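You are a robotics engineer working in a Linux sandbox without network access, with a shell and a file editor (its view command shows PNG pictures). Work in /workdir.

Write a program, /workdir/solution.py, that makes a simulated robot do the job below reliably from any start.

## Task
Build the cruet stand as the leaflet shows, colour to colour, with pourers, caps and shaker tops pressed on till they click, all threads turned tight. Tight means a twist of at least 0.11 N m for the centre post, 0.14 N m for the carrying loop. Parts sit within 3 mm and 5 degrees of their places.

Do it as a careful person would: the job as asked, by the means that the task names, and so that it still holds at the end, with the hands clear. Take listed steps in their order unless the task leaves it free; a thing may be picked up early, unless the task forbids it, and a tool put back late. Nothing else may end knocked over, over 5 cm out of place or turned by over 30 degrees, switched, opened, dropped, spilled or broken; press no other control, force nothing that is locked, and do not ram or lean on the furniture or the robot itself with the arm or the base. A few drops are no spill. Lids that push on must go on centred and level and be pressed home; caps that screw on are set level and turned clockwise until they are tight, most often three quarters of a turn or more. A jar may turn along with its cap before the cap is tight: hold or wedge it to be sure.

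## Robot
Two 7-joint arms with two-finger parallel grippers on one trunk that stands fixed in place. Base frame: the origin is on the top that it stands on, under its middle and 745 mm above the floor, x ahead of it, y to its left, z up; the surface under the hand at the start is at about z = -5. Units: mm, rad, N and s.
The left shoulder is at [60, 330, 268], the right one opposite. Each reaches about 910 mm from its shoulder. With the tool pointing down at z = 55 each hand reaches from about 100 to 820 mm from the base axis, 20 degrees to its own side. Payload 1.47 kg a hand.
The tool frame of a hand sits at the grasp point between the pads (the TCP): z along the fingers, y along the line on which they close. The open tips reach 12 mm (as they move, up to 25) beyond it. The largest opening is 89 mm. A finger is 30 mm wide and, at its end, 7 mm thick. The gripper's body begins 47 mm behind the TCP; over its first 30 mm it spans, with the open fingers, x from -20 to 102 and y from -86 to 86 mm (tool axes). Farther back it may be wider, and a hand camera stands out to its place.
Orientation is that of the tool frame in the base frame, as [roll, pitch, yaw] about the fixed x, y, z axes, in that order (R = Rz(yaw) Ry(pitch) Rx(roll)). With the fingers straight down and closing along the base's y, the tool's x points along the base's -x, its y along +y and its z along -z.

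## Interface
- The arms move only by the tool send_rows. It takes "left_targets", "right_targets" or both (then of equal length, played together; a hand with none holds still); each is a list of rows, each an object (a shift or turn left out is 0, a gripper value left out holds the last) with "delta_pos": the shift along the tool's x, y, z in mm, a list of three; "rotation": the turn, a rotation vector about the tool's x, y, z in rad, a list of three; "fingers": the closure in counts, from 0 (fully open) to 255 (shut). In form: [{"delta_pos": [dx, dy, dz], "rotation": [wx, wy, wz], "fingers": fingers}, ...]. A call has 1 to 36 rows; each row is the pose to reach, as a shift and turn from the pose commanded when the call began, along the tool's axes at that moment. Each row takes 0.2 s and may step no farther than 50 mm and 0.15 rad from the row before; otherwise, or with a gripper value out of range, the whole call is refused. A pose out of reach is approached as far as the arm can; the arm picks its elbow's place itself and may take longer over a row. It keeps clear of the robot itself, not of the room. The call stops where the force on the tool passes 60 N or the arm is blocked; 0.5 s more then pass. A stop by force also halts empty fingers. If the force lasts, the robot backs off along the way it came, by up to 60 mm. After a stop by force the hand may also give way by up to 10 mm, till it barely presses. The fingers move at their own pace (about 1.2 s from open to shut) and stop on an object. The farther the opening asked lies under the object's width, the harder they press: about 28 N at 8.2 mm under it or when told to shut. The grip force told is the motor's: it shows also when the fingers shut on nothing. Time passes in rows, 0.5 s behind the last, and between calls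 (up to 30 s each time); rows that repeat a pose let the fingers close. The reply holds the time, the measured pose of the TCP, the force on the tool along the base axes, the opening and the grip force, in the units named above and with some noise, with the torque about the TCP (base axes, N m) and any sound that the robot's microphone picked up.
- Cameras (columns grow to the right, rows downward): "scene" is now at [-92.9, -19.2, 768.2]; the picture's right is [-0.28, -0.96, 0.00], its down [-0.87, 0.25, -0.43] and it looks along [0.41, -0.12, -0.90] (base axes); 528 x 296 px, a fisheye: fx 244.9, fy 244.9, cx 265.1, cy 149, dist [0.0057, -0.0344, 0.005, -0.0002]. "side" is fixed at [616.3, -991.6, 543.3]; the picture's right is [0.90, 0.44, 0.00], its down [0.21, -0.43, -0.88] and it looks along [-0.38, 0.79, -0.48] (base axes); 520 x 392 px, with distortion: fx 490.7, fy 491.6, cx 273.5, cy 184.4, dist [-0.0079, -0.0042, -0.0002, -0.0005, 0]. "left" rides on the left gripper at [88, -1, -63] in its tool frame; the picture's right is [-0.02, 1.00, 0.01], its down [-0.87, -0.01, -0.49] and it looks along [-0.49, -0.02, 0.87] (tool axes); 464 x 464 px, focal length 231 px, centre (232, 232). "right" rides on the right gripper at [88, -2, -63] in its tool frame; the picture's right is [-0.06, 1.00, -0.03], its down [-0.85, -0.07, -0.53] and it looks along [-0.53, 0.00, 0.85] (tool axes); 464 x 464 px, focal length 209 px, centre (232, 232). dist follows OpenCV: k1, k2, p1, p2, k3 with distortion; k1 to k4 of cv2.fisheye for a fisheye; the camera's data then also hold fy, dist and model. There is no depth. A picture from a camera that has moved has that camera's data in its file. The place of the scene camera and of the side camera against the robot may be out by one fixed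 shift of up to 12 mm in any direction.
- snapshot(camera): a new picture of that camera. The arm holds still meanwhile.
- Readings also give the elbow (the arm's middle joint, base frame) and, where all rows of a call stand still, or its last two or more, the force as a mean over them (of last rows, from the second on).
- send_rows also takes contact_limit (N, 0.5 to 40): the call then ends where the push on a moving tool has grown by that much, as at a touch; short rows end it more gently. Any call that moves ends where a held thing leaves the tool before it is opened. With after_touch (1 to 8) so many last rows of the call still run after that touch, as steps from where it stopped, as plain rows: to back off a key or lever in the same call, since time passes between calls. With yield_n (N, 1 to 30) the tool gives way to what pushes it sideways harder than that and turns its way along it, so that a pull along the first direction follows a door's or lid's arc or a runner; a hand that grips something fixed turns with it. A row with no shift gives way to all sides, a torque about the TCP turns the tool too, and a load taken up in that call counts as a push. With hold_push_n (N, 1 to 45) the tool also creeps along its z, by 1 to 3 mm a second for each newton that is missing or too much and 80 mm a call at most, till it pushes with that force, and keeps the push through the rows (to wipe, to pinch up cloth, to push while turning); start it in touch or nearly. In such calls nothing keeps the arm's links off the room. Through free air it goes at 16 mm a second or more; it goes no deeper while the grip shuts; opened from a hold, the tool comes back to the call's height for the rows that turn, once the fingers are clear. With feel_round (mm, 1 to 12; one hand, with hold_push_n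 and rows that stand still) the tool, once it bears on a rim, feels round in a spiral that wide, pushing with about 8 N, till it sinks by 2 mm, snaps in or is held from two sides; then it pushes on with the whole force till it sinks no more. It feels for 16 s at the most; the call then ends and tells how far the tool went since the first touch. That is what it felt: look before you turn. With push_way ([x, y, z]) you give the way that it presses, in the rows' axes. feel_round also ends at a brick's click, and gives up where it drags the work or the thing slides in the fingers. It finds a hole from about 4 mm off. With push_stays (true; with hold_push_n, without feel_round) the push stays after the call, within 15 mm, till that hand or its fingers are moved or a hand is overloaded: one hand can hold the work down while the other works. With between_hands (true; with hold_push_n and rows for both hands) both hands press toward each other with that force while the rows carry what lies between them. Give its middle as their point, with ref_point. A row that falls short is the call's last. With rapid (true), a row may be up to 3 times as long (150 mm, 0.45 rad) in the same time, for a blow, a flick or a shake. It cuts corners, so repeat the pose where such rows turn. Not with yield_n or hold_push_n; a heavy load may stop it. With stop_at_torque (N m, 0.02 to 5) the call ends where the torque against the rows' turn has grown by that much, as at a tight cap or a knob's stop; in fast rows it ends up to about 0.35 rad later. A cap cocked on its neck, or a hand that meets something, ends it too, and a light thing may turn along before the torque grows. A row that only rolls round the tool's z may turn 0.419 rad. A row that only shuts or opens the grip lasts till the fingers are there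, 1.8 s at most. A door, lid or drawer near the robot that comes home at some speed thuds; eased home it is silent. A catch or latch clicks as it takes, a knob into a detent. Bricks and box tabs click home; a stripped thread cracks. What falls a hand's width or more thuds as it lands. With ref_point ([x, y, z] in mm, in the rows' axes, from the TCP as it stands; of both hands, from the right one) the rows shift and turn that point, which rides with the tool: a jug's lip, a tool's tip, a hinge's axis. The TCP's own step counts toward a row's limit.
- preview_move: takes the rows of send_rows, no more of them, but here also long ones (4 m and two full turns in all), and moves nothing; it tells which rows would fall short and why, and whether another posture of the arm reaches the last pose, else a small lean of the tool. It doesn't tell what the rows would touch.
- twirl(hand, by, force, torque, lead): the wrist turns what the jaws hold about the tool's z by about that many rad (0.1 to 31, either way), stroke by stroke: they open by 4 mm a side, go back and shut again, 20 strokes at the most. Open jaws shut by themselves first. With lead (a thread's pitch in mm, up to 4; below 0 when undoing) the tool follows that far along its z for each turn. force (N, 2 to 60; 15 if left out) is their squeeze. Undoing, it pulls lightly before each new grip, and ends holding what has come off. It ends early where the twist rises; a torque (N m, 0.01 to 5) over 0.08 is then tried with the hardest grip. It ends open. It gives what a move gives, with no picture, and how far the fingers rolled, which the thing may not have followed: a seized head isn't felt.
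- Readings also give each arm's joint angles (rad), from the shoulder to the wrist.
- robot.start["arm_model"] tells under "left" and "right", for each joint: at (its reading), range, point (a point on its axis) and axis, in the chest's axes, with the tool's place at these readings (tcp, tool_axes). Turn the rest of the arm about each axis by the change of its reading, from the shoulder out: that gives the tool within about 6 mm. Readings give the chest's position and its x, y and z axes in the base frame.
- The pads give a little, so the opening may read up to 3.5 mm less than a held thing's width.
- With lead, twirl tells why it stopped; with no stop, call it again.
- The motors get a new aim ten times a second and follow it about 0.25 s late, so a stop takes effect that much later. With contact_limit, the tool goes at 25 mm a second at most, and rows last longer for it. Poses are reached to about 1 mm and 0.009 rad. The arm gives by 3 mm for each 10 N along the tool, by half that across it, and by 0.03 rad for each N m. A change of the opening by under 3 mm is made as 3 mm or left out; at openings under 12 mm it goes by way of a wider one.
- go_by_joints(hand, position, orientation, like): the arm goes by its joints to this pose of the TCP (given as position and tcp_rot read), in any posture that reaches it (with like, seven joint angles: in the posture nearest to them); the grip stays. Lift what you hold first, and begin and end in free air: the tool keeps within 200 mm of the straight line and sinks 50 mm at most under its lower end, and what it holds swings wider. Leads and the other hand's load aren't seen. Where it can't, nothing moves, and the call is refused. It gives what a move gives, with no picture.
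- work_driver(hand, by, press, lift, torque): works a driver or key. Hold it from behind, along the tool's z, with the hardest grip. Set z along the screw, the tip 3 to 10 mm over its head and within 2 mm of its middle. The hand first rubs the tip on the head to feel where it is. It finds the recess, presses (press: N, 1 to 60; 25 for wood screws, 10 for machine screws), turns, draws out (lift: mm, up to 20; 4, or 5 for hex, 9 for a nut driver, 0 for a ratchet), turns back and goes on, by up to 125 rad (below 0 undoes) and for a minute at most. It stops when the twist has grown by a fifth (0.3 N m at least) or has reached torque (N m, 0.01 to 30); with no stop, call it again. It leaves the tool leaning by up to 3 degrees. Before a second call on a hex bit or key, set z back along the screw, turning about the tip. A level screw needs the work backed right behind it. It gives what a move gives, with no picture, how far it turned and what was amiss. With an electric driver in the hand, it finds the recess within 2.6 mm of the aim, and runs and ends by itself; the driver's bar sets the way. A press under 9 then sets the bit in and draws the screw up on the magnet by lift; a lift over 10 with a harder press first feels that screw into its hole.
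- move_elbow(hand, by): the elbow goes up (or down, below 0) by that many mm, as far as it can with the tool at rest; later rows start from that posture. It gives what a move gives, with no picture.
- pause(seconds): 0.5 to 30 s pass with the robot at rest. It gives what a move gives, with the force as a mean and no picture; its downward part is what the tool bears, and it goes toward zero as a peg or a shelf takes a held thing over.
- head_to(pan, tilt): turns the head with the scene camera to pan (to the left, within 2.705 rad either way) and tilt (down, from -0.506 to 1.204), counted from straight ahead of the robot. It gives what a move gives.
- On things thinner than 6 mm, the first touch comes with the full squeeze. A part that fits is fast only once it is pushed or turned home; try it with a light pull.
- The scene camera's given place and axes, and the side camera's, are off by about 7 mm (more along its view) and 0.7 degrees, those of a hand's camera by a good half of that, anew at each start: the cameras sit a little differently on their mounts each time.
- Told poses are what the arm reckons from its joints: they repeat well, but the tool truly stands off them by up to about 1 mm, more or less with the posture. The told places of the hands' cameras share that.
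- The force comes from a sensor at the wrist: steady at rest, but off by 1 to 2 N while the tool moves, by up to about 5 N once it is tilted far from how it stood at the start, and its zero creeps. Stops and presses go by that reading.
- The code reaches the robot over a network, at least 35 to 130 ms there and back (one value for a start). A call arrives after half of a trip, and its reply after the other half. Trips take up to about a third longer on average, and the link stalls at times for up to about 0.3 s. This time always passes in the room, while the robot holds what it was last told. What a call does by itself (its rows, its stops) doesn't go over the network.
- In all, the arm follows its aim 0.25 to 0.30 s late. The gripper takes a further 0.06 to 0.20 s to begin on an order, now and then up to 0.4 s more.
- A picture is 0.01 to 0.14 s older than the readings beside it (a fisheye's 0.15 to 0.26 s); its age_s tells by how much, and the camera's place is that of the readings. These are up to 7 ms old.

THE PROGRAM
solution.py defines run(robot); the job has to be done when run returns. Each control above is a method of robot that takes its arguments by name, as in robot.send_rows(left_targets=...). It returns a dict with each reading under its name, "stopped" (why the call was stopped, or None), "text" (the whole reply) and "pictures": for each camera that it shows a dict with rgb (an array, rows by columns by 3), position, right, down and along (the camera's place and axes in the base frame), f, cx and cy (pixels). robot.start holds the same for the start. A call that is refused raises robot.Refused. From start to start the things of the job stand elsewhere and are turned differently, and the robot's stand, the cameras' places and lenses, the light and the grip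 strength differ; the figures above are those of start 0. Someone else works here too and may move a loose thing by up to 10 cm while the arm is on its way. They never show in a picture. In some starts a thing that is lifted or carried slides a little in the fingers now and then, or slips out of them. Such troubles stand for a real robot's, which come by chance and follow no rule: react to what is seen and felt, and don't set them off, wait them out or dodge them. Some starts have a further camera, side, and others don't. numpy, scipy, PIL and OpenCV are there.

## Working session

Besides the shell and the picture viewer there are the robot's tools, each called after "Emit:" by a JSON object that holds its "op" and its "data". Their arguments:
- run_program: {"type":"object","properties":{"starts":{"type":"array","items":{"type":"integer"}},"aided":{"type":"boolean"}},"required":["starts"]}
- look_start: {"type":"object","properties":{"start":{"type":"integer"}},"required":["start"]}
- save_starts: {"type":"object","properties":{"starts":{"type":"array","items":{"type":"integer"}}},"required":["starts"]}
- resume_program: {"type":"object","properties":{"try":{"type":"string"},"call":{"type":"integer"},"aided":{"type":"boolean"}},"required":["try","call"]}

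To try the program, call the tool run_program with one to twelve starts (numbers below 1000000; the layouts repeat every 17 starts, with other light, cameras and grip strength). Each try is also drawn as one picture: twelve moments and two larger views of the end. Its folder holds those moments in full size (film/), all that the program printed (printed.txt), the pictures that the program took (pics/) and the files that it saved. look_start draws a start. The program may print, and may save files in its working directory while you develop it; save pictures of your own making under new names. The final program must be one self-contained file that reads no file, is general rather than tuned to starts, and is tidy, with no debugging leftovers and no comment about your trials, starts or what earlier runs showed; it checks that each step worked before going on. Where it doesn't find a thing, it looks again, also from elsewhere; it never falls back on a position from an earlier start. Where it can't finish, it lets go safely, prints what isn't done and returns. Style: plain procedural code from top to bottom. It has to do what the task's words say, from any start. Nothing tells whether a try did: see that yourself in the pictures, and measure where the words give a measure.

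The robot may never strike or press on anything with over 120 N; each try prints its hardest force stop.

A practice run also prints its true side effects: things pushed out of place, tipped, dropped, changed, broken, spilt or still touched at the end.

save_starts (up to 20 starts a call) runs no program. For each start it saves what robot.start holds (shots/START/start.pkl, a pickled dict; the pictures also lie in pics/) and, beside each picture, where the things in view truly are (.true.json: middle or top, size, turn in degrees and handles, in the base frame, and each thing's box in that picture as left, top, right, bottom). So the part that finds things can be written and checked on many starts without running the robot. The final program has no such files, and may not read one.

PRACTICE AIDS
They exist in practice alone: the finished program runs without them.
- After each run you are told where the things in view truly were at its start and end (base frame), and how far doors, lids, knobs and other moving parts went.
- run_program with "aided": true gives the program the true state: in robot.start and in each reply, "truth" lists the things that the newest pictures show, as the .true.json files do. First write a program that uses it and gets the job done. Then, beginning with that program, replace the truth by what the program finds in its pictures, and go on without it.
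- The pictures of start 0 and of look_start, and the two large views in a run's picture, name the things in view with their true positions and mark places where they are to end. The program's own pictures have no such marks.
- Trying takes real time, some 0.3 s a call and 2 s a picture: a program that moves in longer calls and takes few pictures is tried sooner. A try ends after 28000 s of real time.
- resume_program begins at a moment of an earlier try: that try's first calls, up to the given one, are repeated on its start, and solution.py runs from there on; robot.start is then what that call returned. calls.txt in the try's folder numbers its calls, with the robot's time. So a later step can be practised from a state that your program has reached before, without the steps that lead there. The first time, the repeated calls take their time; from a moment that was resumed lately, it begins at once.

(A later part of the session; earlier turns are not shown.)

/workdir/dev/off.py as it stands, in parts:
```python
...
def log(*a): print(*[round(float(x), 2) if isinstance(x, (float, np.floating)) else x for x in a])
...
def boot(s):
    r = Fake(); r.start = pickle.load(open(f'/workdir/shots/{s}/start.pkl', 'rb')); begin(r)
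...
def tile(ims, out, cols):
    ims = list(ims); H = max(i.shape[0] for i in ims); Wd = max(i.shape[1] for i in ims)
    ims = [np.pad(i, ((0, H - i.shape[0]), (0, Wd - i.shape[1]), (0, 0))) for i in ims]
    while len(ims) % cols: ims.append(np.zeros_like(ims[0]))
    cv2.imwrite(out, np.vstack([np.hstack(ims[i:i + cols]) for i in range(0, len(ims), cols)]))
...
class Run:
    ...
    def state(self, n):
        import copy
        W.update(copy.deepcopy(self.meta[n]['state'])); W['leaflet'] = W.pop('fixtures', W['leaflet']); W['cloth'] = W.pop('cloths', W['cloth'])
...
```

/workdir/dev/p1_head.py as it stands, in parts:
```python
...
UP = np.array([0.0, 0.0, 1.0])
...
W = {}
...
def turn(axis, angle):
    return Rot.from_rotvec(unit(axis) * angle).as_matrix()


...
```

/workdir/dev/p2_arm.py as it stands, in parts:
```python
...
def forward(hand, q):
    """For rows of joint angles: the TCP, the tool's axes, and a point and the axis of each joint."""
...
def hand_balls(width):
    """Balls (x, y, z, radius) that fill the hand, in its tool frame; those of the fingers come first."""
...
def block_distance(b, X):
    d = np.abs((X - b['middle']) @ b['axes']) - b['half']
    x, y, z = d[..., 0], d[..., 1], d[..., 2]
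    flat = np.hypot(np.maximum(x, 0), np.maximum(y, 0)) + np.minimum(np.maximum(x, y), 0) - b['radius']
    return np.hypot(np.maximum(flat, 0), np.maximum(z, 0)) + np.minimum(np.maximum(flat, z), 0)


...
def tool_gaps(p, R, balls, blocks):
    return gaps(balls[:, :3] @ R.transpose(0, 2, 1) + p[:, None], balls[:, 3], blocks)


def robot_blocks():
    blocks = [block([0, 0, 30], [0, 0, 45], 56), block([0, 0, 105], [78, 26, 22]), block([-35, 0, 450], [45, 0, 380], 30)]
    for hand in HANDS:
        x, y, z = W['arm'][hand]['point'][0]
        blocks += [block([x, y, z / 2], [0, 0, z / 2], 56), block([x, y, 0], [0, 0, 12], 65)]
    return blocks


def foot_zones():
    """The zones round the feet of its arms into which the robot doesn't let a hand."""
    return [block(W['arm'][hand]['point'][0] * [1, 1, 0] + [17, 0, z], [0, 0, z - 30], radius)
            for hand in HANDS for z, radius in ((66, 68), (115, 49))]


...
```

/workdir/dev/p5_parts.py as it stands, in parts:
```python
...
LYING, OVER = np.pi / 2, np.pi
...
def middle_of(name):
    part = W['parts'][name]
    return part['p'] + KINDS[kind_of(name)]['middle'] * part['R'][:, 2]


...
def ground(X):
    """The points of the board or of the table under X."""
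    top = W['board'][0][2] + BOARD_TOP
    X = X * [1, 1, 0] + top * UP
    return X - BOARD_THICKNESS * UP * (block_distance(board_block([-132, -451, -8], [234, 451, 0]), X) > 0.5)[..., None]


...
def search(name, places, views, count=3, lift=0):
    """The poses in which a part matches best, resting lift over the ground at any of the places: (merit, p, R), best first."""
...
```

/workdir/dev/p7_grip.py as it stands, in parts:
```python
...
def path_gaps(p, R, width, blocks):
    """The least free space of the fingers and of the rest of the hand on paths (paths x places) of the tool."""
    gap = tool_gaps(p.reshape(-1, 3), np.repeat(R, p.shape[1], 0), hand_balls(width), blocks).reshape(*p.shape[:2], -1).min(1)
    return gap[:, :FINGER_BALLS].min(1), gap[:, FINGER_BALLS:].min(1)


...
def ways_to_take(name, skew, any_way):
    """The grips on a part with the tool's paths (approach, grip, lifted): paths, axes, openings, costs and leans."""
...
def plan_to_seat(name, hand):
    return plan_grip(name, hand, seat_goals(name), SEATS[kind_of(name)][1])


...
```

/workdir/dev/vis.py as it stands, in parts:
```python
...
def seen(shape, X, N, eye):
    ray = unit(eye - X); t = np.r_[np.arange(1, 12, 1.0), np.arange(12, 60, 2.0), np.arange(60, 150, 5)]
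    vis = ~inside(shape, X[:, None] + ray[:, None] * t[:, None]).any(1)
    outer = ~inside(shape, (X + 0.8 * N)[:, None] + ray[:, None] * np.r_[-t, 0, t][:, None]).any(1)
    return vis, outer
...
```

View /tmp/m.png

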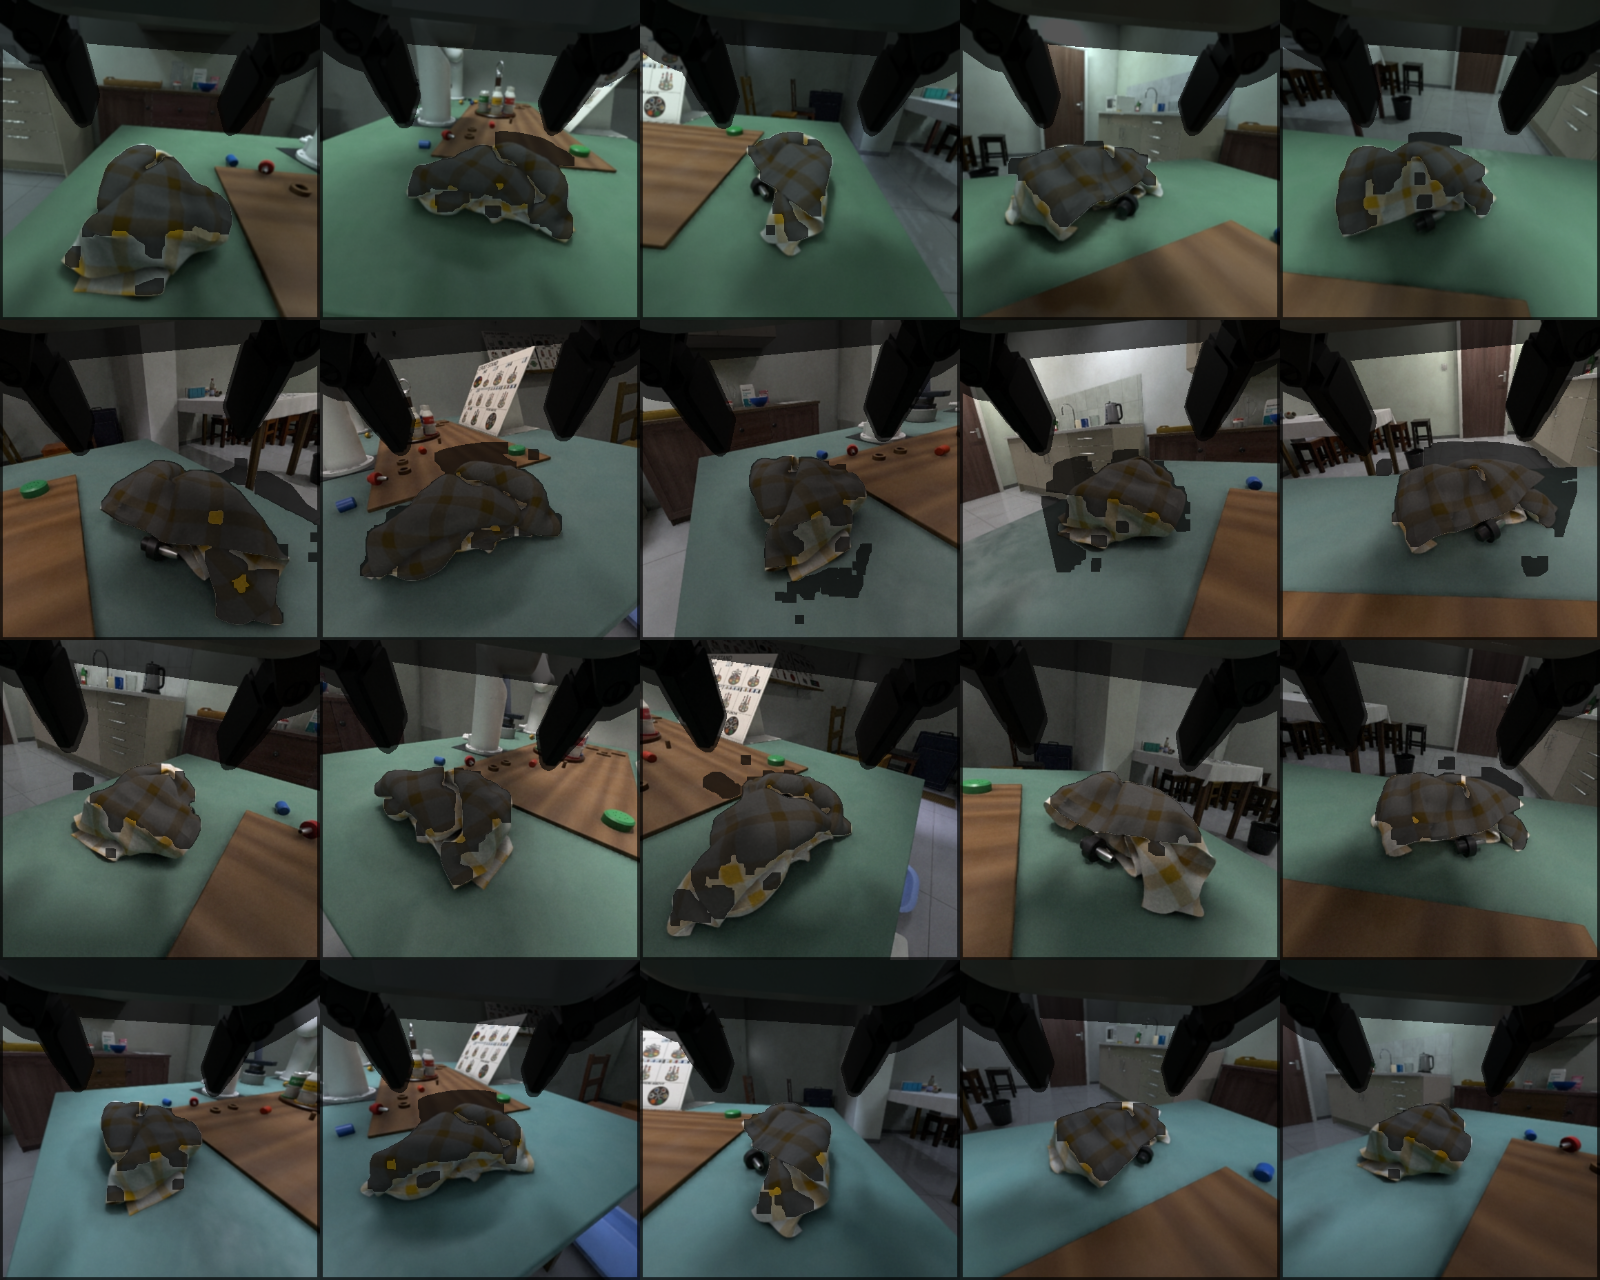

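```bash
cd /workdir/runs; awk '/== black pourer 0/{f=1} /== black pourer 2/{exit} f' 055_start288/log.txt | grep -a -v "snap" | cut -c1-235 | tail -32; echo; awk '/== black pourer 0/{f=1} /== black pourer 2/{exit} f' 055_start220/log.txt | grep -a -v "snap" | cut -c1-215 | grep -a -A28 measured | head -30; grep -a -h "grip black pourer (" 0[3-4]*_start{50,67,152,101,118,135}/log.txt 2>/dev/null | cut -c1-150 | head
```

```text
[918.5 1204] grip black pourer ('right', -75, 0.0, 2.5, 5.1, 7.3) [ 1.13  0.48  0.08  1.84 -0.37  0.92  2.06]
[918.5 1207] grip black pourer ('right', -45, 0.0, 0.0, 4.0, 5.3) [ 1.12  0.34  0.21  2.26 -1.5   0.72  2.32]
[918.5 1208] grip black pourer ('left', -35, 0.0, 0.5, 4.1, 5.5) [-0.1  -0.05 -0.03  2.88  1.29  1.01 -2.78]
[918.5 1210] grip black pourer ('left', -45, 0.0, 0.0, 0.9, 2.3) [ 1.2   0.22 -0.09  2.38 -0.59  1.19  2.7 ]
[918.5 1213] grip black pourer ('right', -45, -1.2, 2.4, 11.3, 14.2) [-0.94 -0.23 -0.51  2.92  2.03  0.39 -2.66]
[930.4 1219]    . right [ 176.6 -659.4  109.7] e [-0.04  0.07  0.09] F [-0.6  0.2  0.2] T [ 0.01 -0.1   0.01] w 58.0 0.0
[930.4 1219] refused right [-0.91 -0.69 -0.49  3.08  1.16  0.13 -1.75] [-1.14 -0.34 -0.16  2.84  0.47  0.42  1.95] it found no way there; nothing moved
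[930.4 1219] == black pourer 1
[930.4 1220] grip black pourer None None
[934.0 1222]    . right [ 218.8 -642.   260.6] e [ 0.21 -0.41  0.6 ] F [0.  0.6 0.1] T [-0.07 -0.03  0.  ] w 58.0 0.1
[937.1 1224]    . right [ 179.8 -658.6  109.1] e [ 0.25 -0.18  0.15] F [-0.3  0.3 -0.1] T [-0.02 -0.06  0.02] w 58.0 0.1
[938.5 1224]    . right [ 179.4 -659.4  108.9] e [-0.15 -0.98 -0.05] F [-0.4  0.2 -0.2] T [-0.02 -0.08  0.03] w 88.9 0.1
[939.6 1226]    . right [ 179.4 -659.4  108.9] e [-0.15 -0.98 -0.05] F [-0.6  0.2 -0.2] T [-0.01 -0.1   0.03] w 88.9 0.0
[944.4 1229]    . right [ 159.1 -650.7  107. ] e [ 0.03 -0.14  0.82] F [-0.7 -0.1  0.1] T [ 0.03 -0.1   0.03] w 88.9 0.1
[944.4 1234] measured black pourer 0.0 0.38 0.0 [ 193.58 -656.62    9.43] [-0.93 -0.37  0.03] [0.1  0.23 0.39] [121, 122, 123]
[944.4 1234] grip black pourer None None
[944.4 1235] grip black pourer ('right', -75, 0.0, 2.5, 5.4, 7.5) [ 1.13  0.48  0.08  1.84 -0.37  0.92  2.06]
[944.4 1236] grip black pourer ('right', -45, 0.0, 0.0, 4.4, 5.7) [ 1.12  0.34  0.21  2.26 -1.5   0.72  2.32]
[944.4 1237] grip black pourer ('left', -35, 0.0, 0.5, 4.1, 5.5) [-0.1  -0.05 -0.03  2.88  1.29  1.01 -2.78]
[944.4 1238] grip black pourer ('left', -45, 0.0, 0.0, 0.9, 2.3) [ 1.2   0.22 -0.09  2.38 -0.59  1.19  2.7 ]
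[944.4 1240] grip black pourer ('right', -100, 1.6, 5.5, 13.0, 13.8) [-0.37 -0.31 -1.02  2.82 -0.69  0.36 -2.71]
[954.5 1245]    . right [ 159.  -650.7  107. ] e [-0.07 -0.14  0.82] F [-0.7 -0.2  0. ] T [ 0.05 -0.1   0.04] w 50.7 0.0
[960.2 1250]    . right [ 139.7 -561.2  169.9] e [ 0.26 -0.64  0.6 ] F [-0.2  0.2 -0.2] T [-0.01 -0.06 -0.01] w 50.7 0.1
[962.0 1251]    . right [ 172.6 -655.6   69.1] e [ 0.59 -0.49 -0.2 ] F [-0.4  0.4  0. ] T [-0.03 -0.08  0.  ] w 50.7 0.1
[962.0 1256] grip black pourer ('right', -100, 1.6, 5.5, 13.0, 13.8)
[962.0 1256] still there black pourer 0.36
[964.7 1257]    . right [ 175.  -663.8   26.5] e [-0.27 -0.47  0.31] F [-0.4  0.3 -0.1] T [-0.02 -0.07 -0.01] w 50.7 0.1
[966.1 1258]    . right [ 175.1 -663.7   26.4] e [-0.17 -0.37  0.21] F [-1.1  1.4  2.7] T [ 0.04 -0.08  0.02] w 38.7 27.3
[968.1 1262]    . right [ 175.2 -663.2   67. ] e [-0.07  0.13  0.81] F [-0.4  0.2 -0.2] T [-0.02 -0.09  0.  ] w 38.7 27.3
[970.5 1266]    . right [ 142.2 -568.6  167.3] e [-0.6  -0.28  0.6 ] F [-0.5 -0.1 -0.1] T [ 0.04 -0.08  0.  ] w 38.7 26.9
[973.0 1268]    . right [ 443.2 -411.2  217.6] e [-1.19 -1.66  0.17] F [-0.4  0.1 -0.2] T [ 0.   -0.07  0.01] w 38.7 27.2
[974.5 1269]    . right [472.4 -94.  153.8] e [ 159.6  -240.16   88.31] F [-9.5 12.1 -3.7] T [-1.15 -0.99  0.02] w 1.6 1.4 heard: thud stopped (right hand): the held thing left the tool; the commanded pose is now the measured one

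[909.3 1166] measured black pourer 0.0 0.39 0.0 [ 199.37 -667.52   11.19] [-0.86 -0.5  -0.02] [-1.76 -6.08 -0.33] [115, 116, 117]
[909.3 1166] grip black pourer None None
[909.3 1167] grip black pourer ('right', -75, 0.0, 2.5, 5.9, 7.7) [ 1.13  0.48  0.08  1.84 -0.37  0.92  2.06]
[909.3 1169] grip black pourer ('right', -45, 0.0, 0.0, 4.3, 5.4) [ 1.12  0.33  0.21  2.26 -1.5   0.72  2.32]
[909.3 1171] grip black pourer ('left', -35, 0.0, 0.5, 4.1, 5.5) [-0.1  -0.05 -0.03  2.88  1.29  1.02 -2.78]
[909.3 1173] grip black pourer ('left', -45, 0.0, 0.0, 0.9, 2.1) [ 1.2   0.21 -0.09  2.38 -0.59  1.19  2.7 ]
[909.3 1175] grip black pourer ('right', -45, -1.6, 1.9, 13.5, 18.0) [-1.45 -0.19  0.17  2.93  2.67  0.44 -2.85]
[919.7 1180]    . right [ 186.4 -665.9  110.4] e [ 0.21 -0.33 -0.3 ] F [ 0.1 -0.1 -0.3] T [ 0.01 -0.01  0.04] w 50.8 0.1
[924.1 1183]    . right [ 162.8 -644.2  197.5] e [-0.35 -0.03  0.11] F [ 0.1 -0.3 -0.2] T [ 0.01 -0.03  0.04] w 50.8 0.1
[926.0 1184]    . right [ 163.7 -644.4   57.6] e [ 0.55 -0.23  0.21] F [ 0.2  0.1 -0.1] T [-0.01  0.    0.01] w 50.8 0.1
[926.0 1185] grip black pourer ('right', -45, -1.6, 1.9, 13.5, 18.0)
[926.0 1185] still there black pourer 0.32
[928.5 1189]    . right [ 179.1 -671.6   27.5] e [-0.06 -0.02  0.59] F [0.1 0.  0.3] T [0.03 0.   0.03] w 50.8 0.0
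[930.1 1192]    . right [ 179.1 -671.2   27.5] e [-0.06  0.38  0.59] F [-0.2  0.2  0.3] T [-0.02 -0.03  0.04] w 39.2 26.1
[931.0 1195]    . right [ 179.5 -671.3   67.2] e [0.34 0.28 0.29] F [ 0.  -0.4 -0.1] T [ 0.04 -0.03  0.05] w 39.2 25.6
[934.3 1200]    . right [ 163.4 -645.   197.9] e [ 0.35 -0.56  0.13] F [ 0.1 -0.1 -0.3] T [ 0.   -0.02  0.03] w 39.2 26.3
[934.3 1200] refused right [ 0.29 -0.21 -0.21  2.43  0.91  0.14 -0.24] [-0.43 -0.86 -0.48  2.92  1.86 -0.47 -1.98] it found no way there; nothing moved
[934.3 1201] refused right [ 0.22 -0.19 -0.18  2.41  1.07  0.18 -0.4 ] [-0.43 -0.86 -0.48  2.92  1.86 -0.47 -1.98] it found no way there; nothing moved
[934.3 1201] refused right [ 0.22 -0.19 -0.18  2.41  1.07  0.19 -0.4 ] [-0.43 -0.86 -0.48  2.92  1.86 -0.47 -1.98] it found no way there; nothing moved
[934.3 1202] refused right [ 0.03 -0.5  -0.32  2.71  1.28 -0.05 -0.91] [-0.43 -0.86 -0.48  2.92  1.86 -0.47 -1.98] it found no way there; nothing moved
[934.3 1203] refused right [ 0.05 -0.5  -0.33  2.7   1.15 -0.04 -0.81] [-0.43 -0.86 -0.48  2.92  1.86 -0.47 -1.98] it found no way there; nothing moved
[943.6 1211]    . right [ 163.5 -645.    27.1] e [ 0.1   0.   29.41] F [-0.6  0.4  1. ] T [ 0.06 -0.05  0.1 ] w 39.2 25.9 stopped in row 32 (right hand): the force on the tool changed by as much as was asked; the co
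[944.5 1212]    . right [ 163.6 -645.    27.1] e [ 0.2   0.   29.41] F [-0.2  0.   0.5] T [ 0.06 -0.01  0.07] w 39.2 25.6 stopped in row 2 (right hand): the force on the tool changed by as much as was asked; the com
[945.7 1212]    . right [ 163.6 -645.1   27. ] e [ 0.  -0.1 -0.1] F [ 0.1 -0.4  0.1] T [0.06 0.01 0.06] w 47.5 0.0
[946.5 1213]    . right [ 163.6 -645.2   30.2] e [ 0.  -0.2  0.1] F [ 0.  -0.2 -0.2] T [ 0.   -0.03  0.04] w 47.5 0.2
[947.7 1214]    . right [ 147.1 -617.7   60.8] e [-0.58 -0.24  0.3 ] F [ 0.  -0.3 -0.3] T [ 0.02 -0.02  0.05] w 47.5 0.1
[947.7 1214] left pourer 0.49 0.01
[947.7 1214] == black pourer 1
[947.7 1214] grip black pourer None None
--
[829.1 1187] grip black pourer ('right', -45, 0.0, 0.5, 1.8, 2.9) [-1.59  0.24 -0.13  2.38  0.77  1.14 -2.67]
[840.0 1215] grip black pourer ('right', -45, 0.0, 0.6, 2.9, 3.9) [-1.59  0.24 -0.13  2.38  0.77  1.13 -2.66]
[847.3 1221] grip black pourer ('right', -45, 0.0, 0.6, 2.9, 3.9)
[868.8 1150] grip black pourer ('right', -45, 0.0, 1.7, 2.7, 3.6) [-1.05  0.19 -0.09  2.27 -0.15  0.96 -2.7 ]
[930.5 1246] grip black pourer ('right', -45, 0.0, 1.7, 4.1, 5.0) [-1.59  0.27 -0.13  2.35  0.79  1.14 -2.65]
[939.8 1253] grip black pourer ('right', -45, 0.0, 1.7, 4.1, 5.0)
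```

```bash
cd /workdir/dev; cat s4.py; awk '/== black pourer 2/{f=1} /== blue pourer/{exit} f' ../runs/055_start288/log.txt | grep -a "snap\|again\|measured" | cut -c1-130 | awk '/snap/{printf "%s ",$4; next}{print ""; print}' | grep -v '^$'
```

```text
from s3 import *
# top-down mosaic of the survey views with the blocks
ims=[]
for d in sys.argv[1:]:
    r=Run(d); views=survey_views(r); find_fixtures(views); K=known(r)
    X=ground(on_board(grid([40,-20,0],420,720,1.5))); tot=0; wt=1e-6
    for v in without(views,W['fixtures'][:2]+robot_blocks()):
        px=project(v,X); w=sample(v['clear'],px)*(300/np.linalg.norm(X-camera(v)[0],axis=2))**10; tot=tot+w[...,None]*sample(v['rgb'],px); wt=wt+w
    im=u8(255*(tot/wt[...,None]/255)**0.7)
    d=np.min([block_distance(b,X+10*UP) for b in standing_blocks()],0); im[abs(d-4)<0.8]=(0,255,255)
    for n,p in K.items():
        i,j=np.unravel_index(np.linalg.norm((X-p)[...,:2],axis=2).argmin(),X.shape[:2]); cv2.circle(im,(int(j),int(i)),14,(0,255,0),1)
    ims.append(np.ascontiguousarray(im[::-1,::-1]))
tile(ims,'/tmp/m.png',1)
125 126 127 
[985.1 1278] again black pourer 0.4 0.18 [ 516.42 -196.71    3.17]
[985.1 1278] again black pourer 0.4 0.17 [ 527.2  -217.47   10.35]
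[985.1 1278] again black pourer 0.4 0.16 [ 518.07 -216.39   18.24]
128 129 130 131 132 
[1001.2 1292] again black pourer 1.0 0.16 [  91.87 -867.09    3.17]
[1001.2 1292] again black pourer 1.0 0.15 [ 173.98 -790.56    3.17]
[1001.2 1292] again black pourer 1.0 0.15 [ 123.5  -864.72   10.35]
133 134 135 136 137 138 139 140 
[1023.7 1313] again black pourer 0.0 0.31 [66.12 28.31 -1.95]
141 142 
[1029.9 1323] measured black pourer 0.0 0.18 0.0 [56.38 28.25  5.16] [ 0.48 -0.73  0.49] [ -2.62 -10.98  -0.47] [141, 142]
[1029.9 1323] again black pourer 0.0 0.18 [72.89  4.8   3.17]
[1029.9 1323] again black pourer 0.0 0.17 [ 123.79 -270.04    3.17]
143 144 145 146 147 148 149 150 
[1062.5 1350] again black pourer 0.6 0.37 [  -1.8  -267.43   10.35]
151 152 
[1094.9 1385] measured black pourer 0.0 0.06 0.0 [  -0.69 -284.81   10.69] [0.64 0.69 0.34] [-3.54 -2.1   5.42] [151, 152]
[1094.9 1385] again black pourer 0.6 0.33 [   2.65 -269.74    3.17]
[1094.9 1385] again black pourer 0.6 0.33 [  28.95 -274.85   18.24]
153 154 155 156 157 158 159 160 
[1119.8 1406] again black pourer -0.6 0.29 [135.   268.65  -1.95]
161 162 
[1126.2 1417] measured black pourer 0.0 0.27 0.0 [121.02 288.09  -3.73] [ 0.39 -0.75  0.54] [-8.14  8.26 -8.65] [161, 162]
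[1126.2 1417] again black pourer -0.6 0.26 [133.73 372.71   3.17]
163 164 
[1137.2 1430] measured black pourer 0.0 0.13 0.0 [126.42 327.72   1.14] [0.54 0.69 0.48] [ -0.98 -22.05  -2.76] [163, 164]
[1137.2 1430] again black pourer -0.6 0.25 [ 120.62 -288.76    3.17]
165 166 
[1151.9 1445] measured black pourer 0.0 0.17 0.0 [ 107.89 -272.58    4.91] [0.84 0.28 0.46] [-1.79 33.    0.6 ] [165, 166]
167 168 
[1162.9 1454] measured yellow pourer 0.0 0.53 0.0 [108.09  92.37  11.64] [ 0.67 -0.74 -0.08] [ 0.03 -0.09  0.28] [167, 168]
169 170 171 172 
[1219.9 1527]    . right [ 276.9 -230.   154.8] e [ 6.17  3.45 20.2 ] F [-4.1 -1.6 39.4] T [-0.08  0.27  0.01] w 8.8 27.6 heard: s
173 174 
```

```bash
cd /workdir/dev; cat > /tmp/a.py <<'E'
exec(open('off.py').read())
r=Run('055_start288'); ims=[]
for n in (133,137,138,139,140,149,150,159):
    im=cv2.imread(r.pics[n]); im=np.clip(255*(im/255.)**0.7,0,255).astype(np.uint8); im=np.ascontiguousarray(im[::-1,::-1]); cv2.putText(im,str(n),(5,20),0,0.7,(0,0,255),2); ims.append(im)
tile(ims,'/tmp/m.png',4)
E
python - < /tmp/a.py
```

```text
(no output)
```

View /tmp/m.png

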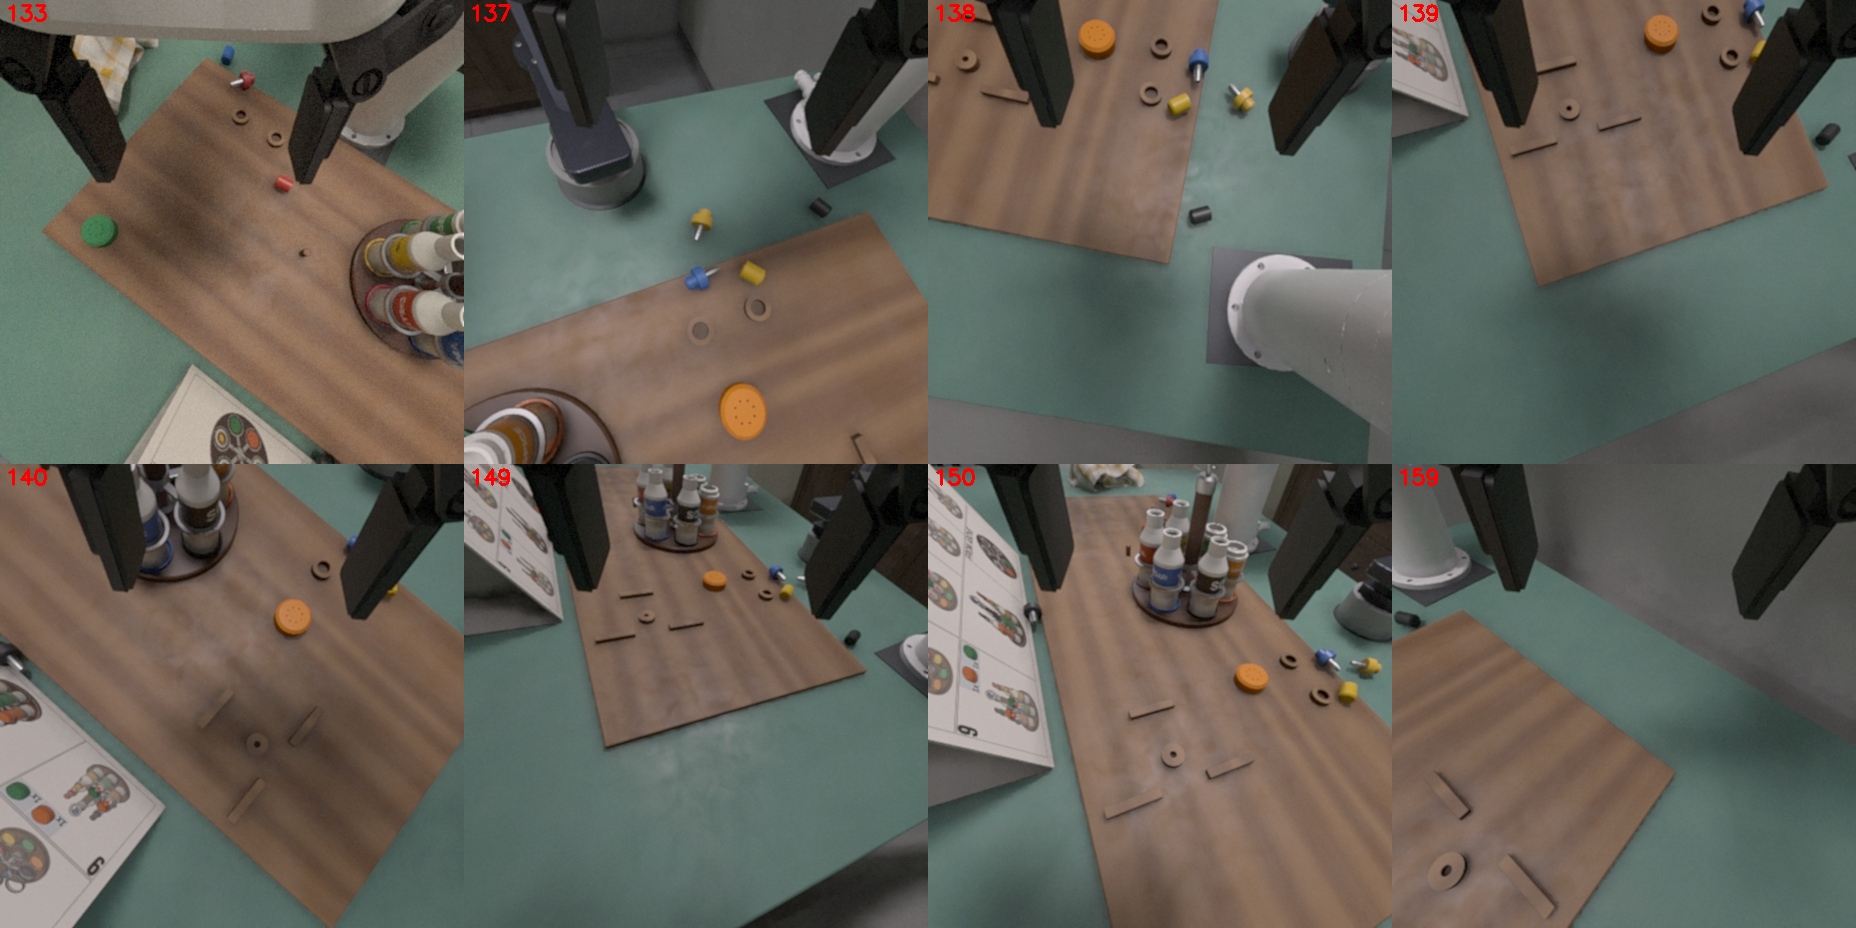

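```bash
cd /workdir/dev; cat > /tmp/a.py <<'E'
exec(open('off.py').read())
name='black pourer'
for s,n in ((288,121),(220,118),(203,122),(237,132),(254,123),(271,137)):
    r=Run('055_start%d'%s); r.state(n)
    if s not in(288,220):
        R=turn(UP,np.arctan2(-.48,-.88))@turn([0,1,0],LYING); W['parts'][name]=dict(p=ground(np.array([190,-678,0.]))+12.3*UP-15*R[:,2],R=R)
    W['tried']=[]
    print(s,middle_of(name),[(round(float(block_distance(b,middle_of(name)))),round(float(b['radius']))) for b in W['cloth']])
    for h in (30,15,0):
        for b in W['cloth']: b['half'][2]=min(h+b['radius'],80)
        p,R,w,cost,lean=ways_to_take(name,0,False)
        out=[]
        for L in (-45,-60,-75,60,75,90):
            k=np.flatnonzero((lean==L)&(abs(R[:,2,1])<0.6)&(w<34))
            g=path_gaps(p[k],R[k],w[k][0],W['cloth'])[1] if len(k) else []
            out.append((L,np.round(g).astype(int).tolist(), round(float(cost[lean==L].min()),1) if len(k) else None))
        print('  h',h,*out); plan_to_seat(name,'right')
E
python - < /tmp/a.py
```

```text
288 [ 179.55 -662.38    9.47] [(23, 60), (19, 48), (28, 40), (41, 33), (51, 23), (125, 20)]
  h 30 (-45, [-46, -34, -27, -13, -4], inf) (-60, [-41, -36, -28, -15, -1], inf) (-75, [-46, -34, -26, -13, 0], inf) (60, [-28, -15, -1, -41, -36], inf) (75, [-26, -13, 0, -46, -34], inf) (90, [-26, -13, 0, -46, -34], inf)
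grip black pourer None None
  h 15 (-45, [-34, -27, -22, -12, -1], inf) (-60, [-34, -29, -21, -11, 0], inf) (-75, [-36, -30, -23, -12, 1], inf) (60, [-21, -11, 0, -34, -29], inf) (75, [-23, -12, 1, -36, -30], inf) (90, [-23, -12, 1, -38, -31], inf)
grip black pourer None None
  h 0 (-45, [-27, -19, -16, -4, 6], inf) (-60, [-23, -18, -12, -1, 9], inf) (-75, [-31, -20, -13, -3, 9], inf) (60, [-12, -1, 9, -23, -18], inf) (75, [-13, -3, 9, -31, -20], inf) (90, [-13, -3, 9, -31, -20], inf)
grip black pourer None None
220 [ 186.42 -675.08   10.89] [(12, 61), (6, 56), (17, 44), (32, 38)]
  h 30 (-45, [-47, -44, -39, -27, -19], inf) (-60, [-51, -45, -37, -26, -15], inf) (-75, [-52, -46, -37, -26, -14], inf) (60, [-37, -26, -15, -51, -45], inf) (75, [-37, -26, -14, -52, -46], inf) (90, [-37, -26, -14, -52, -46], inf)
grip black pourer None None
  h 15 (-45, [-45, -42, -35, -26, -16], inf) (-60, [-47, -40, -35, -25, -15], inf) (-75, [-45, -38, -34, -23, -14], inf) (60, [-35, -25, -15, -47, -40], inf) (75, [-34, -23, -14, -45, -38], inf) (90, [-34, -25, -14, -46, -39], inf)
grip black pourer None None
  h 0 (-45, [-36, -29, -26, -15, -8], inf) (-60, [-32, -25, -20, -10, -4], inf) (-75, [-34, -28, -23, -13, -2], inf) (60, [-20, -10, -4, -32, -25], inf) (75, [-23, -13, -2, -34, -28], inf) (90, [-24, -14, -3, -36, -29], inf)
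grip black pourer None None
203 [ 190.   -678.     10.45] [(6, 41), (16, 39), (44, 34), (31, 30), (4, 30), (80, 28), (53, 26), (60, 20)]
  h 30 (-45, [-50, -43, -40, -29, -22], inf) (-60, [-43, -39, -35, -24, -18], inf) (-75, [-35, -36, -33, -23, -16], inf) (60, [-35, -24, -18, -43, -39], inf) (75, [-33, -23, -16, -35, -36], inf) (90, [-33, -24, -17, -34, -35], inf)
grip black pourer None None
  h 15 (-45, [-35, -28, -25, -14, -7], inf) (-60, [-31, -24, -20, -9, -3], inf) (-75, [-29, -22, -18, -8, -1], inf) (60, [-20, -9, -3, -31, -24], inf) (75, [-18, -8, -1, -29, -22], inf) (90, [-18, -9, -2, -30, -24], inf)
grip black pourer None None
  h 0 (-45, [-20, -13, -10, 1, 8], 5.5) (-60, [-16, -9, -5, 6, 12], 6.1) (-75, [-14, -7, -3, 7, 14], 7.4) (60, [-5, 6, 12, -16, -9], 7.4) (75, [-3, 7, 14, -14, -7], 7.4) (90, [-3, 6, 13, -15, -9], 8.2)
grip black pourer ('right', -45, 0.0, 5.5, 8.2, 9.0) [ 0.05 -1.01 -1.83  2.45 -0.32  0.81 -2.08]
237 [ 190.   -678.     10.82] [(7, 59), (3, 48), (19, 42), (40, 34), (94, 26), (37, 23)]
  h 30 (-45, [-52, -48, -42, -32, -22], inf) (-60, [-53, -47, -42, -32, -21], inf) (-75, [-51, -45, -40, -30, -18], inf) (60, [-42, -32, -21, -53, -47], inf) (75, [-40, -30, -18, -51, -45], inf) (90, [-40, -30, -18, -51, -46], inf)
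grip black pourer None None
  h 15 (-45, [-43, -36, -32, -21, -15], inf) (-60, [-38, -32, -27, -17, -11], inf) (-75, [-40, -35, -28, -19, -9], inf) (60, [-27, -17, -11, -38, -32], inf) (75, [-28, -19, -9, -40, -35], inf) (90, [-29, -19, -10, -43, -36], inf)
grip black pourer None None
  h 0 (-45, [-28, -21, -17, -11, -2], inf) (-60, [-31, -28, -23, -13, -3], inf) (-75, [-33, -26, -22, -11, -3], inf) (60, [-23, -13, -3, -31, -28], inf) (75, [-22, -11, -3, -33, -26], inf) (90, [-22, -13, -4, -34, -27], inf)
grip black pourer None None
254 [ 190.   -678.     11.07] [(7, 58), (3, 49), (7, 39), (34, 29), (112, 14)]
  h 30 (-45, [-45, -42, -38, -27, -21], inf) (-60, [-47, -44, -36, -27, -16], inf) (-75, [-52, -45, -39, -28, -16], inf) (60, [-36, -27, -16, -47, -44], inf) (75, [-39, -28, -16, -52, -45], inf) (90, [-39, -28, -16, -53, -47], inf)
grip black pourer None None
  h 15 (-45, [-39, -36, -32, -22, -15], inf) (-60, [-39, -32, -28, -18, -11], inf) (-75, [-37, -32, -27, -17, -9], inf) (60, [-28, -18, -11, -39, -32], inf) (75, [-27, -17, -9, -37, -32], inf) (90, [-26, -18, -10, -39, -32], inf)
grip black pourer None None
  h 0 (-45, [-28, -21, -18, -8, 0], inf) (-60, [-27, -25, -20, -11, 0], inf) (-75, [-31, -24, -20, -9, -1], inf) (60, [-20, -11, 0, -27, -25], inf) (75, [-20, -9, -1, -31, -24], inf) (90, [-20, -11, -2, -32, -25], inf)
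grip black pourer None None
271 [ 190.   -678.     11.19] [(5, 51), (14, 46), (1, 42), (17, 36), (49, 28)]
  h 30 (-45, [-45, -44, -40, -29, -22], inf) (-60, [-46, -39, -36, -25, -18], inf) (-75, [-44, -37, -34, -23, -16], inf) (60, [-36, -25, -18, -46, -39], inf) (75, [-34, -23, -16, -44, -37], inf) (90, [-33, -25, -18, -46, -39], inf)
grip black pourer None None
  h 15 (-45, [-35, -29, -25, -14, -7], inf) (-60, [-32, -30, -25, -17, -7], inf) (-75, [-39, -32, -28, -18, -9], inf) (60, [-25, -17, -7, -32, -30], inf) (75, [-28, -18, -9, -39, -32], inf) (90, [-28, -19, -10, -40, -33], inf)
grip black pourer None None
  h 0 (-45, [-23, -22, -19, -9, 1], inf) (-60, [-26, -19, -15, -4, 3], inf) (-75, [-24, -17, -13, -3, 4], inf) (60, [-15, -4, 3, -26, -19], inf) (75, [-13, -3, 4, -24, -17], inf) (90, [-13, -4, 3, -25, -18], inf)
grip black pourer None None
```

```bash
cd /workdir/dev; cat > /tmp/a.py <<'E'
exec(open('off.py').read())
import re
boot(0); seen=set()
for f in sorted(glob.glob('/workdir/runs/0[3-5]*/log.txt')):
    held=False; w=89
    for l in open(f,errors='ignore'):
        m=re.search(r'\. (left|right) .* w (\S+) (\S+)',l)
        if m: held=float(m[3])>10 and float(m[2])>5
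        m=re.search(r'refused (\w+) \[(.*?)\] \[(.*?)\]',l)
        if not m: continue
        hand=m[1]; q1=np.array(m[2].split(),float); q0=np.array(m[3].split(),float)
        key=(hand,tuple(np.round(q0*1.5)),tuple(np.round(q1*1.5)))
        if key in seen: continue
        seen.add(key)
        way=np.linspace(q0,q1,21); tcp,ax,pts,axes=forward(hand,way)
        bulge=np.linalg.norm(tcp-np.linspace(tcp[0],tcp[-1],21),axis=1).max()
        up=ax[0].T@UP; tilt=np.degrees(np.arccos(np.clip((ax@up)[:,2],-1,1)))
        foot=tool_gaps(tcp,ax,hand_balls(89),foot_zones()+robot_blocks()).min(1)
        cam=tcp+ax@np.array([93,0,-79.]); sh=np.linalg.norm(cam-pts[:,1],axis=1)
        print(f.split('/')[-2],hand[0],'H' if held else '-','bulge %3d sink %3d tilt max %2d end %2d foot %3d/%3d cam-sh %3d J4 %.2f/%.2f J6 %.2f/%.2f'%(bulge,min(tcp[0,2],tcp[-1,2])-tcp[:,2].min(),tilt.max(),tilt[-1],foot.min(),foot[-1],sh.min(),q0[3],q1[3],q0[5],q1[5]),tcp[0].round(),tcp[-1].round())
E
python - < /tmp/a.py
```

```text
030_start59 r - bulge  65 sink   0 tilt max 26 end 26 foot  10/ 10 cam-sh 178 J4 2.83/2.91 J6 0.37/-0.58 [ 311. -593.  106.] [ 227. -415.   60.]
030_start60 r H bulge  21 sink   0 tilt max 24 end 24 foot  40/ 40 cam-sh 270 J4 2.52/2.48 J6 -0.04/-0.63 [ 529. -369.  395.] [ 432. -245.  355.]
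030_start65 r H bulge  26 sink   0 tilt max 18 end 18 foot  40/ 40 cam-sh 430 J4 2.24/2.29 J6 0.38/-0.15 [ 614. -432.  320.] [ 583. -245.  395.]
030_start65 r H bulge  56 sink   0 tilt max 21 end 21 foot  40/ 40 cam-sh 365 J4 2.24/2.35 J6 0.38/-0.45 [ 614. -432.  320.] [ 507. -199.  406.]
030_start65 l - bulge 118 sink   0 tilt max 68 end 62 foot   0/  0 cam-sh 180 J4 2.42/2.93 J6 0.61/-0.60 [540. 359. 384.] [211. 214.  56.]
030_start67 r H bulge  22 sink   0 tilt max 31 end 31 foot  40/ 40 cam-sh 405 J4 2.79/2.70 J6 -0.01/-0.40 [ 487. -268.  301.] [ 413. -116.  329.]
030_start67 r H bulge  35 sink   0 tilt max 20 end 20 foot  40/ 40 cam-sh 178 J4 2.75/3.01 J6 0.05/-0.83 [379. -26. 258.] [ 312. -188.  261.]
030_start72 r - bulge  25 sink   0 tilt max 25 end 25 foot  -1/ 10 cam-sh 462 J4 2.42/2.04 J6 0.41/0.12 [291. 126. 178.] [ 88. 242.  68.]
030_start75 r - bulge  17 sink   0 tilt max 45 end 45 foot  21/ 21 cam-sh 161 J4 2.91/2.86 J6 -0.52/-0.88 [193. -72. 180.] [  78. -169.   59.]
030_start81 l - bulge  93 sink   0 tilt max 23 end 23 foot  40/ 40 cam-sh 323 J4 2.36/2.90 J6 1.34/0.96 [383. 279. 241.] [115. 565.  63.]
030_start81 l H bulge  22 sink   0 tilt max 17 end 17 foot  40/ 40 cam-sh 425 J4 2.15/2.28 J6 0.20/-0.26 [554. -19. 225.] [555. 112. 319.]
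030_start81 l H bulge  19 sink   0 tilt max 19 end 19 foot  40/ 40 cam-sh 374 J4 2.62/2.55 J6 0.31/-0.19 [480. 498. 192.] [518. 436. 295.]
030_start81 l H bulge  17 sink   0 tilt max 13 end 13 foot  40/ 40 cam-sh 345 J4 2.56/2.56 J6 0.23/-0.23 [535. 412. 268.] [518. 356. 326.]
031_start103 l - bulge  20 sink   0 tilt max 85 end 85 foot  14/ 21 cam-sh 175 J4 2.77/2.81 J6 1.51/1.76 [ 34. 166. 199.] [101. 247. 197.]
031_start105 r - bulge  90 sink   0 tilt max 56 end  0 foot  17/ 31 cam-sh 160 J4 2.81/2.56 J6 1.19/1.86 [ 179. -242.   56.] [  23. -203.  265.]
031_start117 r - bulge  26 sink   0 tilt max 83 end 83 foot  20/ 26 cam-sh 149 J4 2.75/2.87 J6 1.39/1.37 [ -52. -421.   49.] [ -37. -353.   95.]
031_start117 r - bulge 142 sink   0 tilt max 45 end 40 foot  40/ 40 cam-sh 450 J4 1.91/2.42 J6 1.80/0.58 [ 333. -397.  447.] [ 509. -181.   87.]
031_start122 l - bulge   0 sink   0 tilt max  0 end  0 foot  -3/ -3 cam-sh 290 J4 2.87/2.86 J6 1.32/1.34 [160. 310.  84.] [172. 331.  92.]
031_start130 r - bulge  49 sink   0 tilt max 33 end 33 foot   0/  0 cam-sh 623 J4 1.55/1.21 J6 1.36/0.91 [451.  55. 308.] [186. 369.  69.]
038_start122 r - bulge  23 sink   0 tilt max  1 end  0 foot  28/ 31 cam-sh 141 J4 2.88/2.56 J6 1.19/1.86 [  24. -204.   56.] [  25. -203.  266.]
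038_start140 l H bulge  10 sink   0 tilt max 19 end 19 foot  40/ 40 cam-sh 675 J4 0.67/0.55 J6 0.98/1.67 [ 516. -321.  109.] [ 382. -265.  264.]
038_start140 l - bulge  25 sink   0 tilt max 63 end 63 foot  15/ 27 cam-sh 155 J4 2.82/2.94 J6 1.29/1.09 [ 95. 217.  78.] [119. 172.  47.]
038_start140 l - bulge  21 sink   0 tilt max 63 end 63 foot  17/ 27 cam-sh 159 J4 2.82/2.95 J6 1.29/1.04 [ 95. 217.  78.] [ 86. 163.  47.]
038_start143 r - bulge  49 sink   0 tilt max 64 end 64 foot  21/ 21 cam-sh 115 J4 2.55/2.77 J6 -0.36/-1.13 [265.  53. 301.] [  77. -171.  131.]
038_start145 r H bulge  61 sink   0 tilt max 36 end 36 foot  40/ 40 cam-sh 271 J4 2.79/3.05 J6 0.27/-0.57 [ 454. -456.  286.] [ 349. -347.  179.]
038_start145 r H bulge  28 sink   0 tilt max 34 end 34 foot  40/ 40 cam-sh 283 J4 2.44/2.41 J6 -0.14/-0.69 [ 530. -170.  409.] [373. -93. 371.]
038_start145 r H bulge  28 sink   0 tilt max 32 end 32 foot  40/ 40 cam-sh 281 J4 2.44/2.44 J6 -0.14/-0.70 [ 530. -170.  409.] [370. -98. 376.]
038_start145 r H bulge  63 sink   0 tilt max 19 end 19 foot  18/ 18 cam-sh 162 J4 2.71/2.78 J6 1.03/1.81 [ 348. -364.  180.] [ 159. -240.  260.]
038_start145 r H bulge  79 sink   0 tilt max 33 end 32 foot  40/ 40 cam-sh 302 J4 3.08/2.76 J6 0.84/-0.17 [ 347. -287.  261.] [331. -54. 386.]
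038_start148 l - bulge  46 sink   0 tilt max 10 end 10 foot  21/ 27 cam-sh 206 J4 2.44/2.98 J6 1.25/0.70 [256.  62. 237.] [117. 115.  31.]
038_start149 l H bulge  51 sink   0 tilt max 24 end 24 foot  40/ 40 cam-sh 341 J4 2.58/2.50 J6 0.58/-0.35 [436. 107. 183.] [451. 112. 307.]
038_start149 l H bulge  37 sink   0 tilt max 34 end 34 foot  40/ 40 cam-sh 343 J4 2.64/2.65 J6 -0.04/-0.50 [524. 368. 301.] [412. 174. 268.]
038_start149 l H bulge  40 sink   0 tilt max 29 end 29 foot  40/ 40 cam-sh 359 J4 2.64/2.62 J6 -0.04/-0.52 [524. 368. 301.] [416. 168. 271.]
038_start149 l H bulge  39 sink   0 tilt max 24 end 24 foot  40/ 40 cam-sh 358 J4 2.44/2.54 J6 0.04/-0.47 [575. 360. 330.] [436. 166. 282.]
038_start149 l H bulge  43 sink   0 tilt max 20 end 20 foot  40/ 40 cam-sh 373 J4 2.44/2.51 J6 0.04/-0.49 [575. 360. 330.] [438. 155. 282.]
038_start149 l H bulge  22 sink   0 tilt max 33 end 33 foot  40/ 40 cam-sh 281 J4 2.44/2.51 J6 -0.02/-0.57 [575. 327. 326.] [453. 278. 317.]
038_start149 l H bulge  39 sink   0 tilt max 31 end 31 foot  40/ 40 cam-sh 406 J4 2.44/2.47 J6 -0.15/-0.62 [572. 258. 390.] [420. 105. 290.]
049_start150 r - bulge 109 sink   0 tilt max 66 end 66 foot   5/ 26 cam-sh 271 J4 2.93/2.87 J6 2.05/1.34 [191. -69. 182.] [ -13. -260.   88.]
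049_start150 r - bulge  41 sink   0 tilt max  1 end  0 foot  20/ 20 cam-sh 157 J4 2.40/2.73 J6 1.87/1.36 [-109. -342.  225.] [  23. -217.   54.]
049_start150 r - bulge   2 sink   0 tilt max  0 end  0 foot  24/ 32 cam-sh 283 J4 2.84/2.88 J6 1.41/1.36 [ -50. -283.  106.] [ -21. -277.   90.]
049_start150 r - bulge  21 sink   0 tilt max 82 end 82 foot  24/ 32 cam-sh 161 J4 2.77/2.88 J6 1.26/1.36 [ -77. -291.   43.] [ -21. -277.   90.]
049_start157 l - bulge 142 sink   0 tilt max 19 end 19 foot  25/ 25 cam-sh 158 J4 1.90/2.95 J6 1.80/1.09 [341. 330. 451.] [119. 173.  47.]
049_start157 l - bulge  45 sink   0 tilt max 17 end 17 foot  24/ 24 cam-sh 157 J4 2.43/2.96 J6 1.42/1.04 [221.  90. 247.] [ 88. 166.  46.]
055_start203 r - bulge  62 sink   0 tilt max 59 end 59 foot   8/ 40 cam-sh 161 J4 2.52/2.51 J6 1.79/1.90 [ 169. -213.  280.] [ -66. -275.  256.]
055_start203 r - bulge  40 sink   0 tilt max 59 end 59 foot  31/ 40 cam-sh 169 J4 2.32/2.45 J6 2.23/1.94 [ 100. -285.  378.] [ -56. -235.  258.]
055_start203 r - bulge  16 sink   0 tilt max 83 end 83 foot  20/ 29 cam-sh 151 J4 2.84/2.88 J6 1.37/1.16 [ -12. -411.   92.] [ -65. -350.   46.]
055_start203 r - bulge  20 sink   0 tilt max 83 end 83 foot  20/ 20 cam-sh 144 J4 2.76/2.89 J6 1.36/1.36 [ -75. -275.   80.] [  -7. -264.   92.]
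055_start208 l H bulge  84 sink  12 tilt max 31 end 13 foot  40/ 40 cam-sh 675 J4 1.37/0.81 J6 0.50/1.96 [ 517. -281.  160.] [ 268. -191.  200.]
055_start220 r H bulge 134 sink   0 tilt max 34 end 34 foot  40/ 40 cam-sh 340 J4 2.92/2.43 J6 -0.47/0.14 [ 163. -644.  197.] [ 589. -318.  282.]
055_start220 r H bulge 128 sink   0 tilt max 35 end 35 foot  40/ 40 cam-sh 340 J4 2.92/2.41 J6 -0.47/0.18 [ 163. -644.  197.] [ 590. -334.  275.]
055_start220 r H bulge  52 sink   0 tilt max 24 end 24 foot  40/ 40 cam-sh 340 J4 2.92/2.71 J6 -0.47/-0.05 [ 163. -644.  197.] [ 462. -521.  262.]
055_start288 r - bulge  16 sink   0 tilt max 63 end 63 foot  40/ 40 cam-sh 296 J4 2.84/3.08 J6 0.42/0.13 [ 178. -659.  111.] [ 148. -641.  130.]
055_start288 r - bulge   3 sink   0 tilt max  0 end  0 foot  22/ 22 cam-sh 247 J4 2.78/2.88 J6 1.65/1.36 [ -12. -258.  162.] [  -8. -261.   92.]
```

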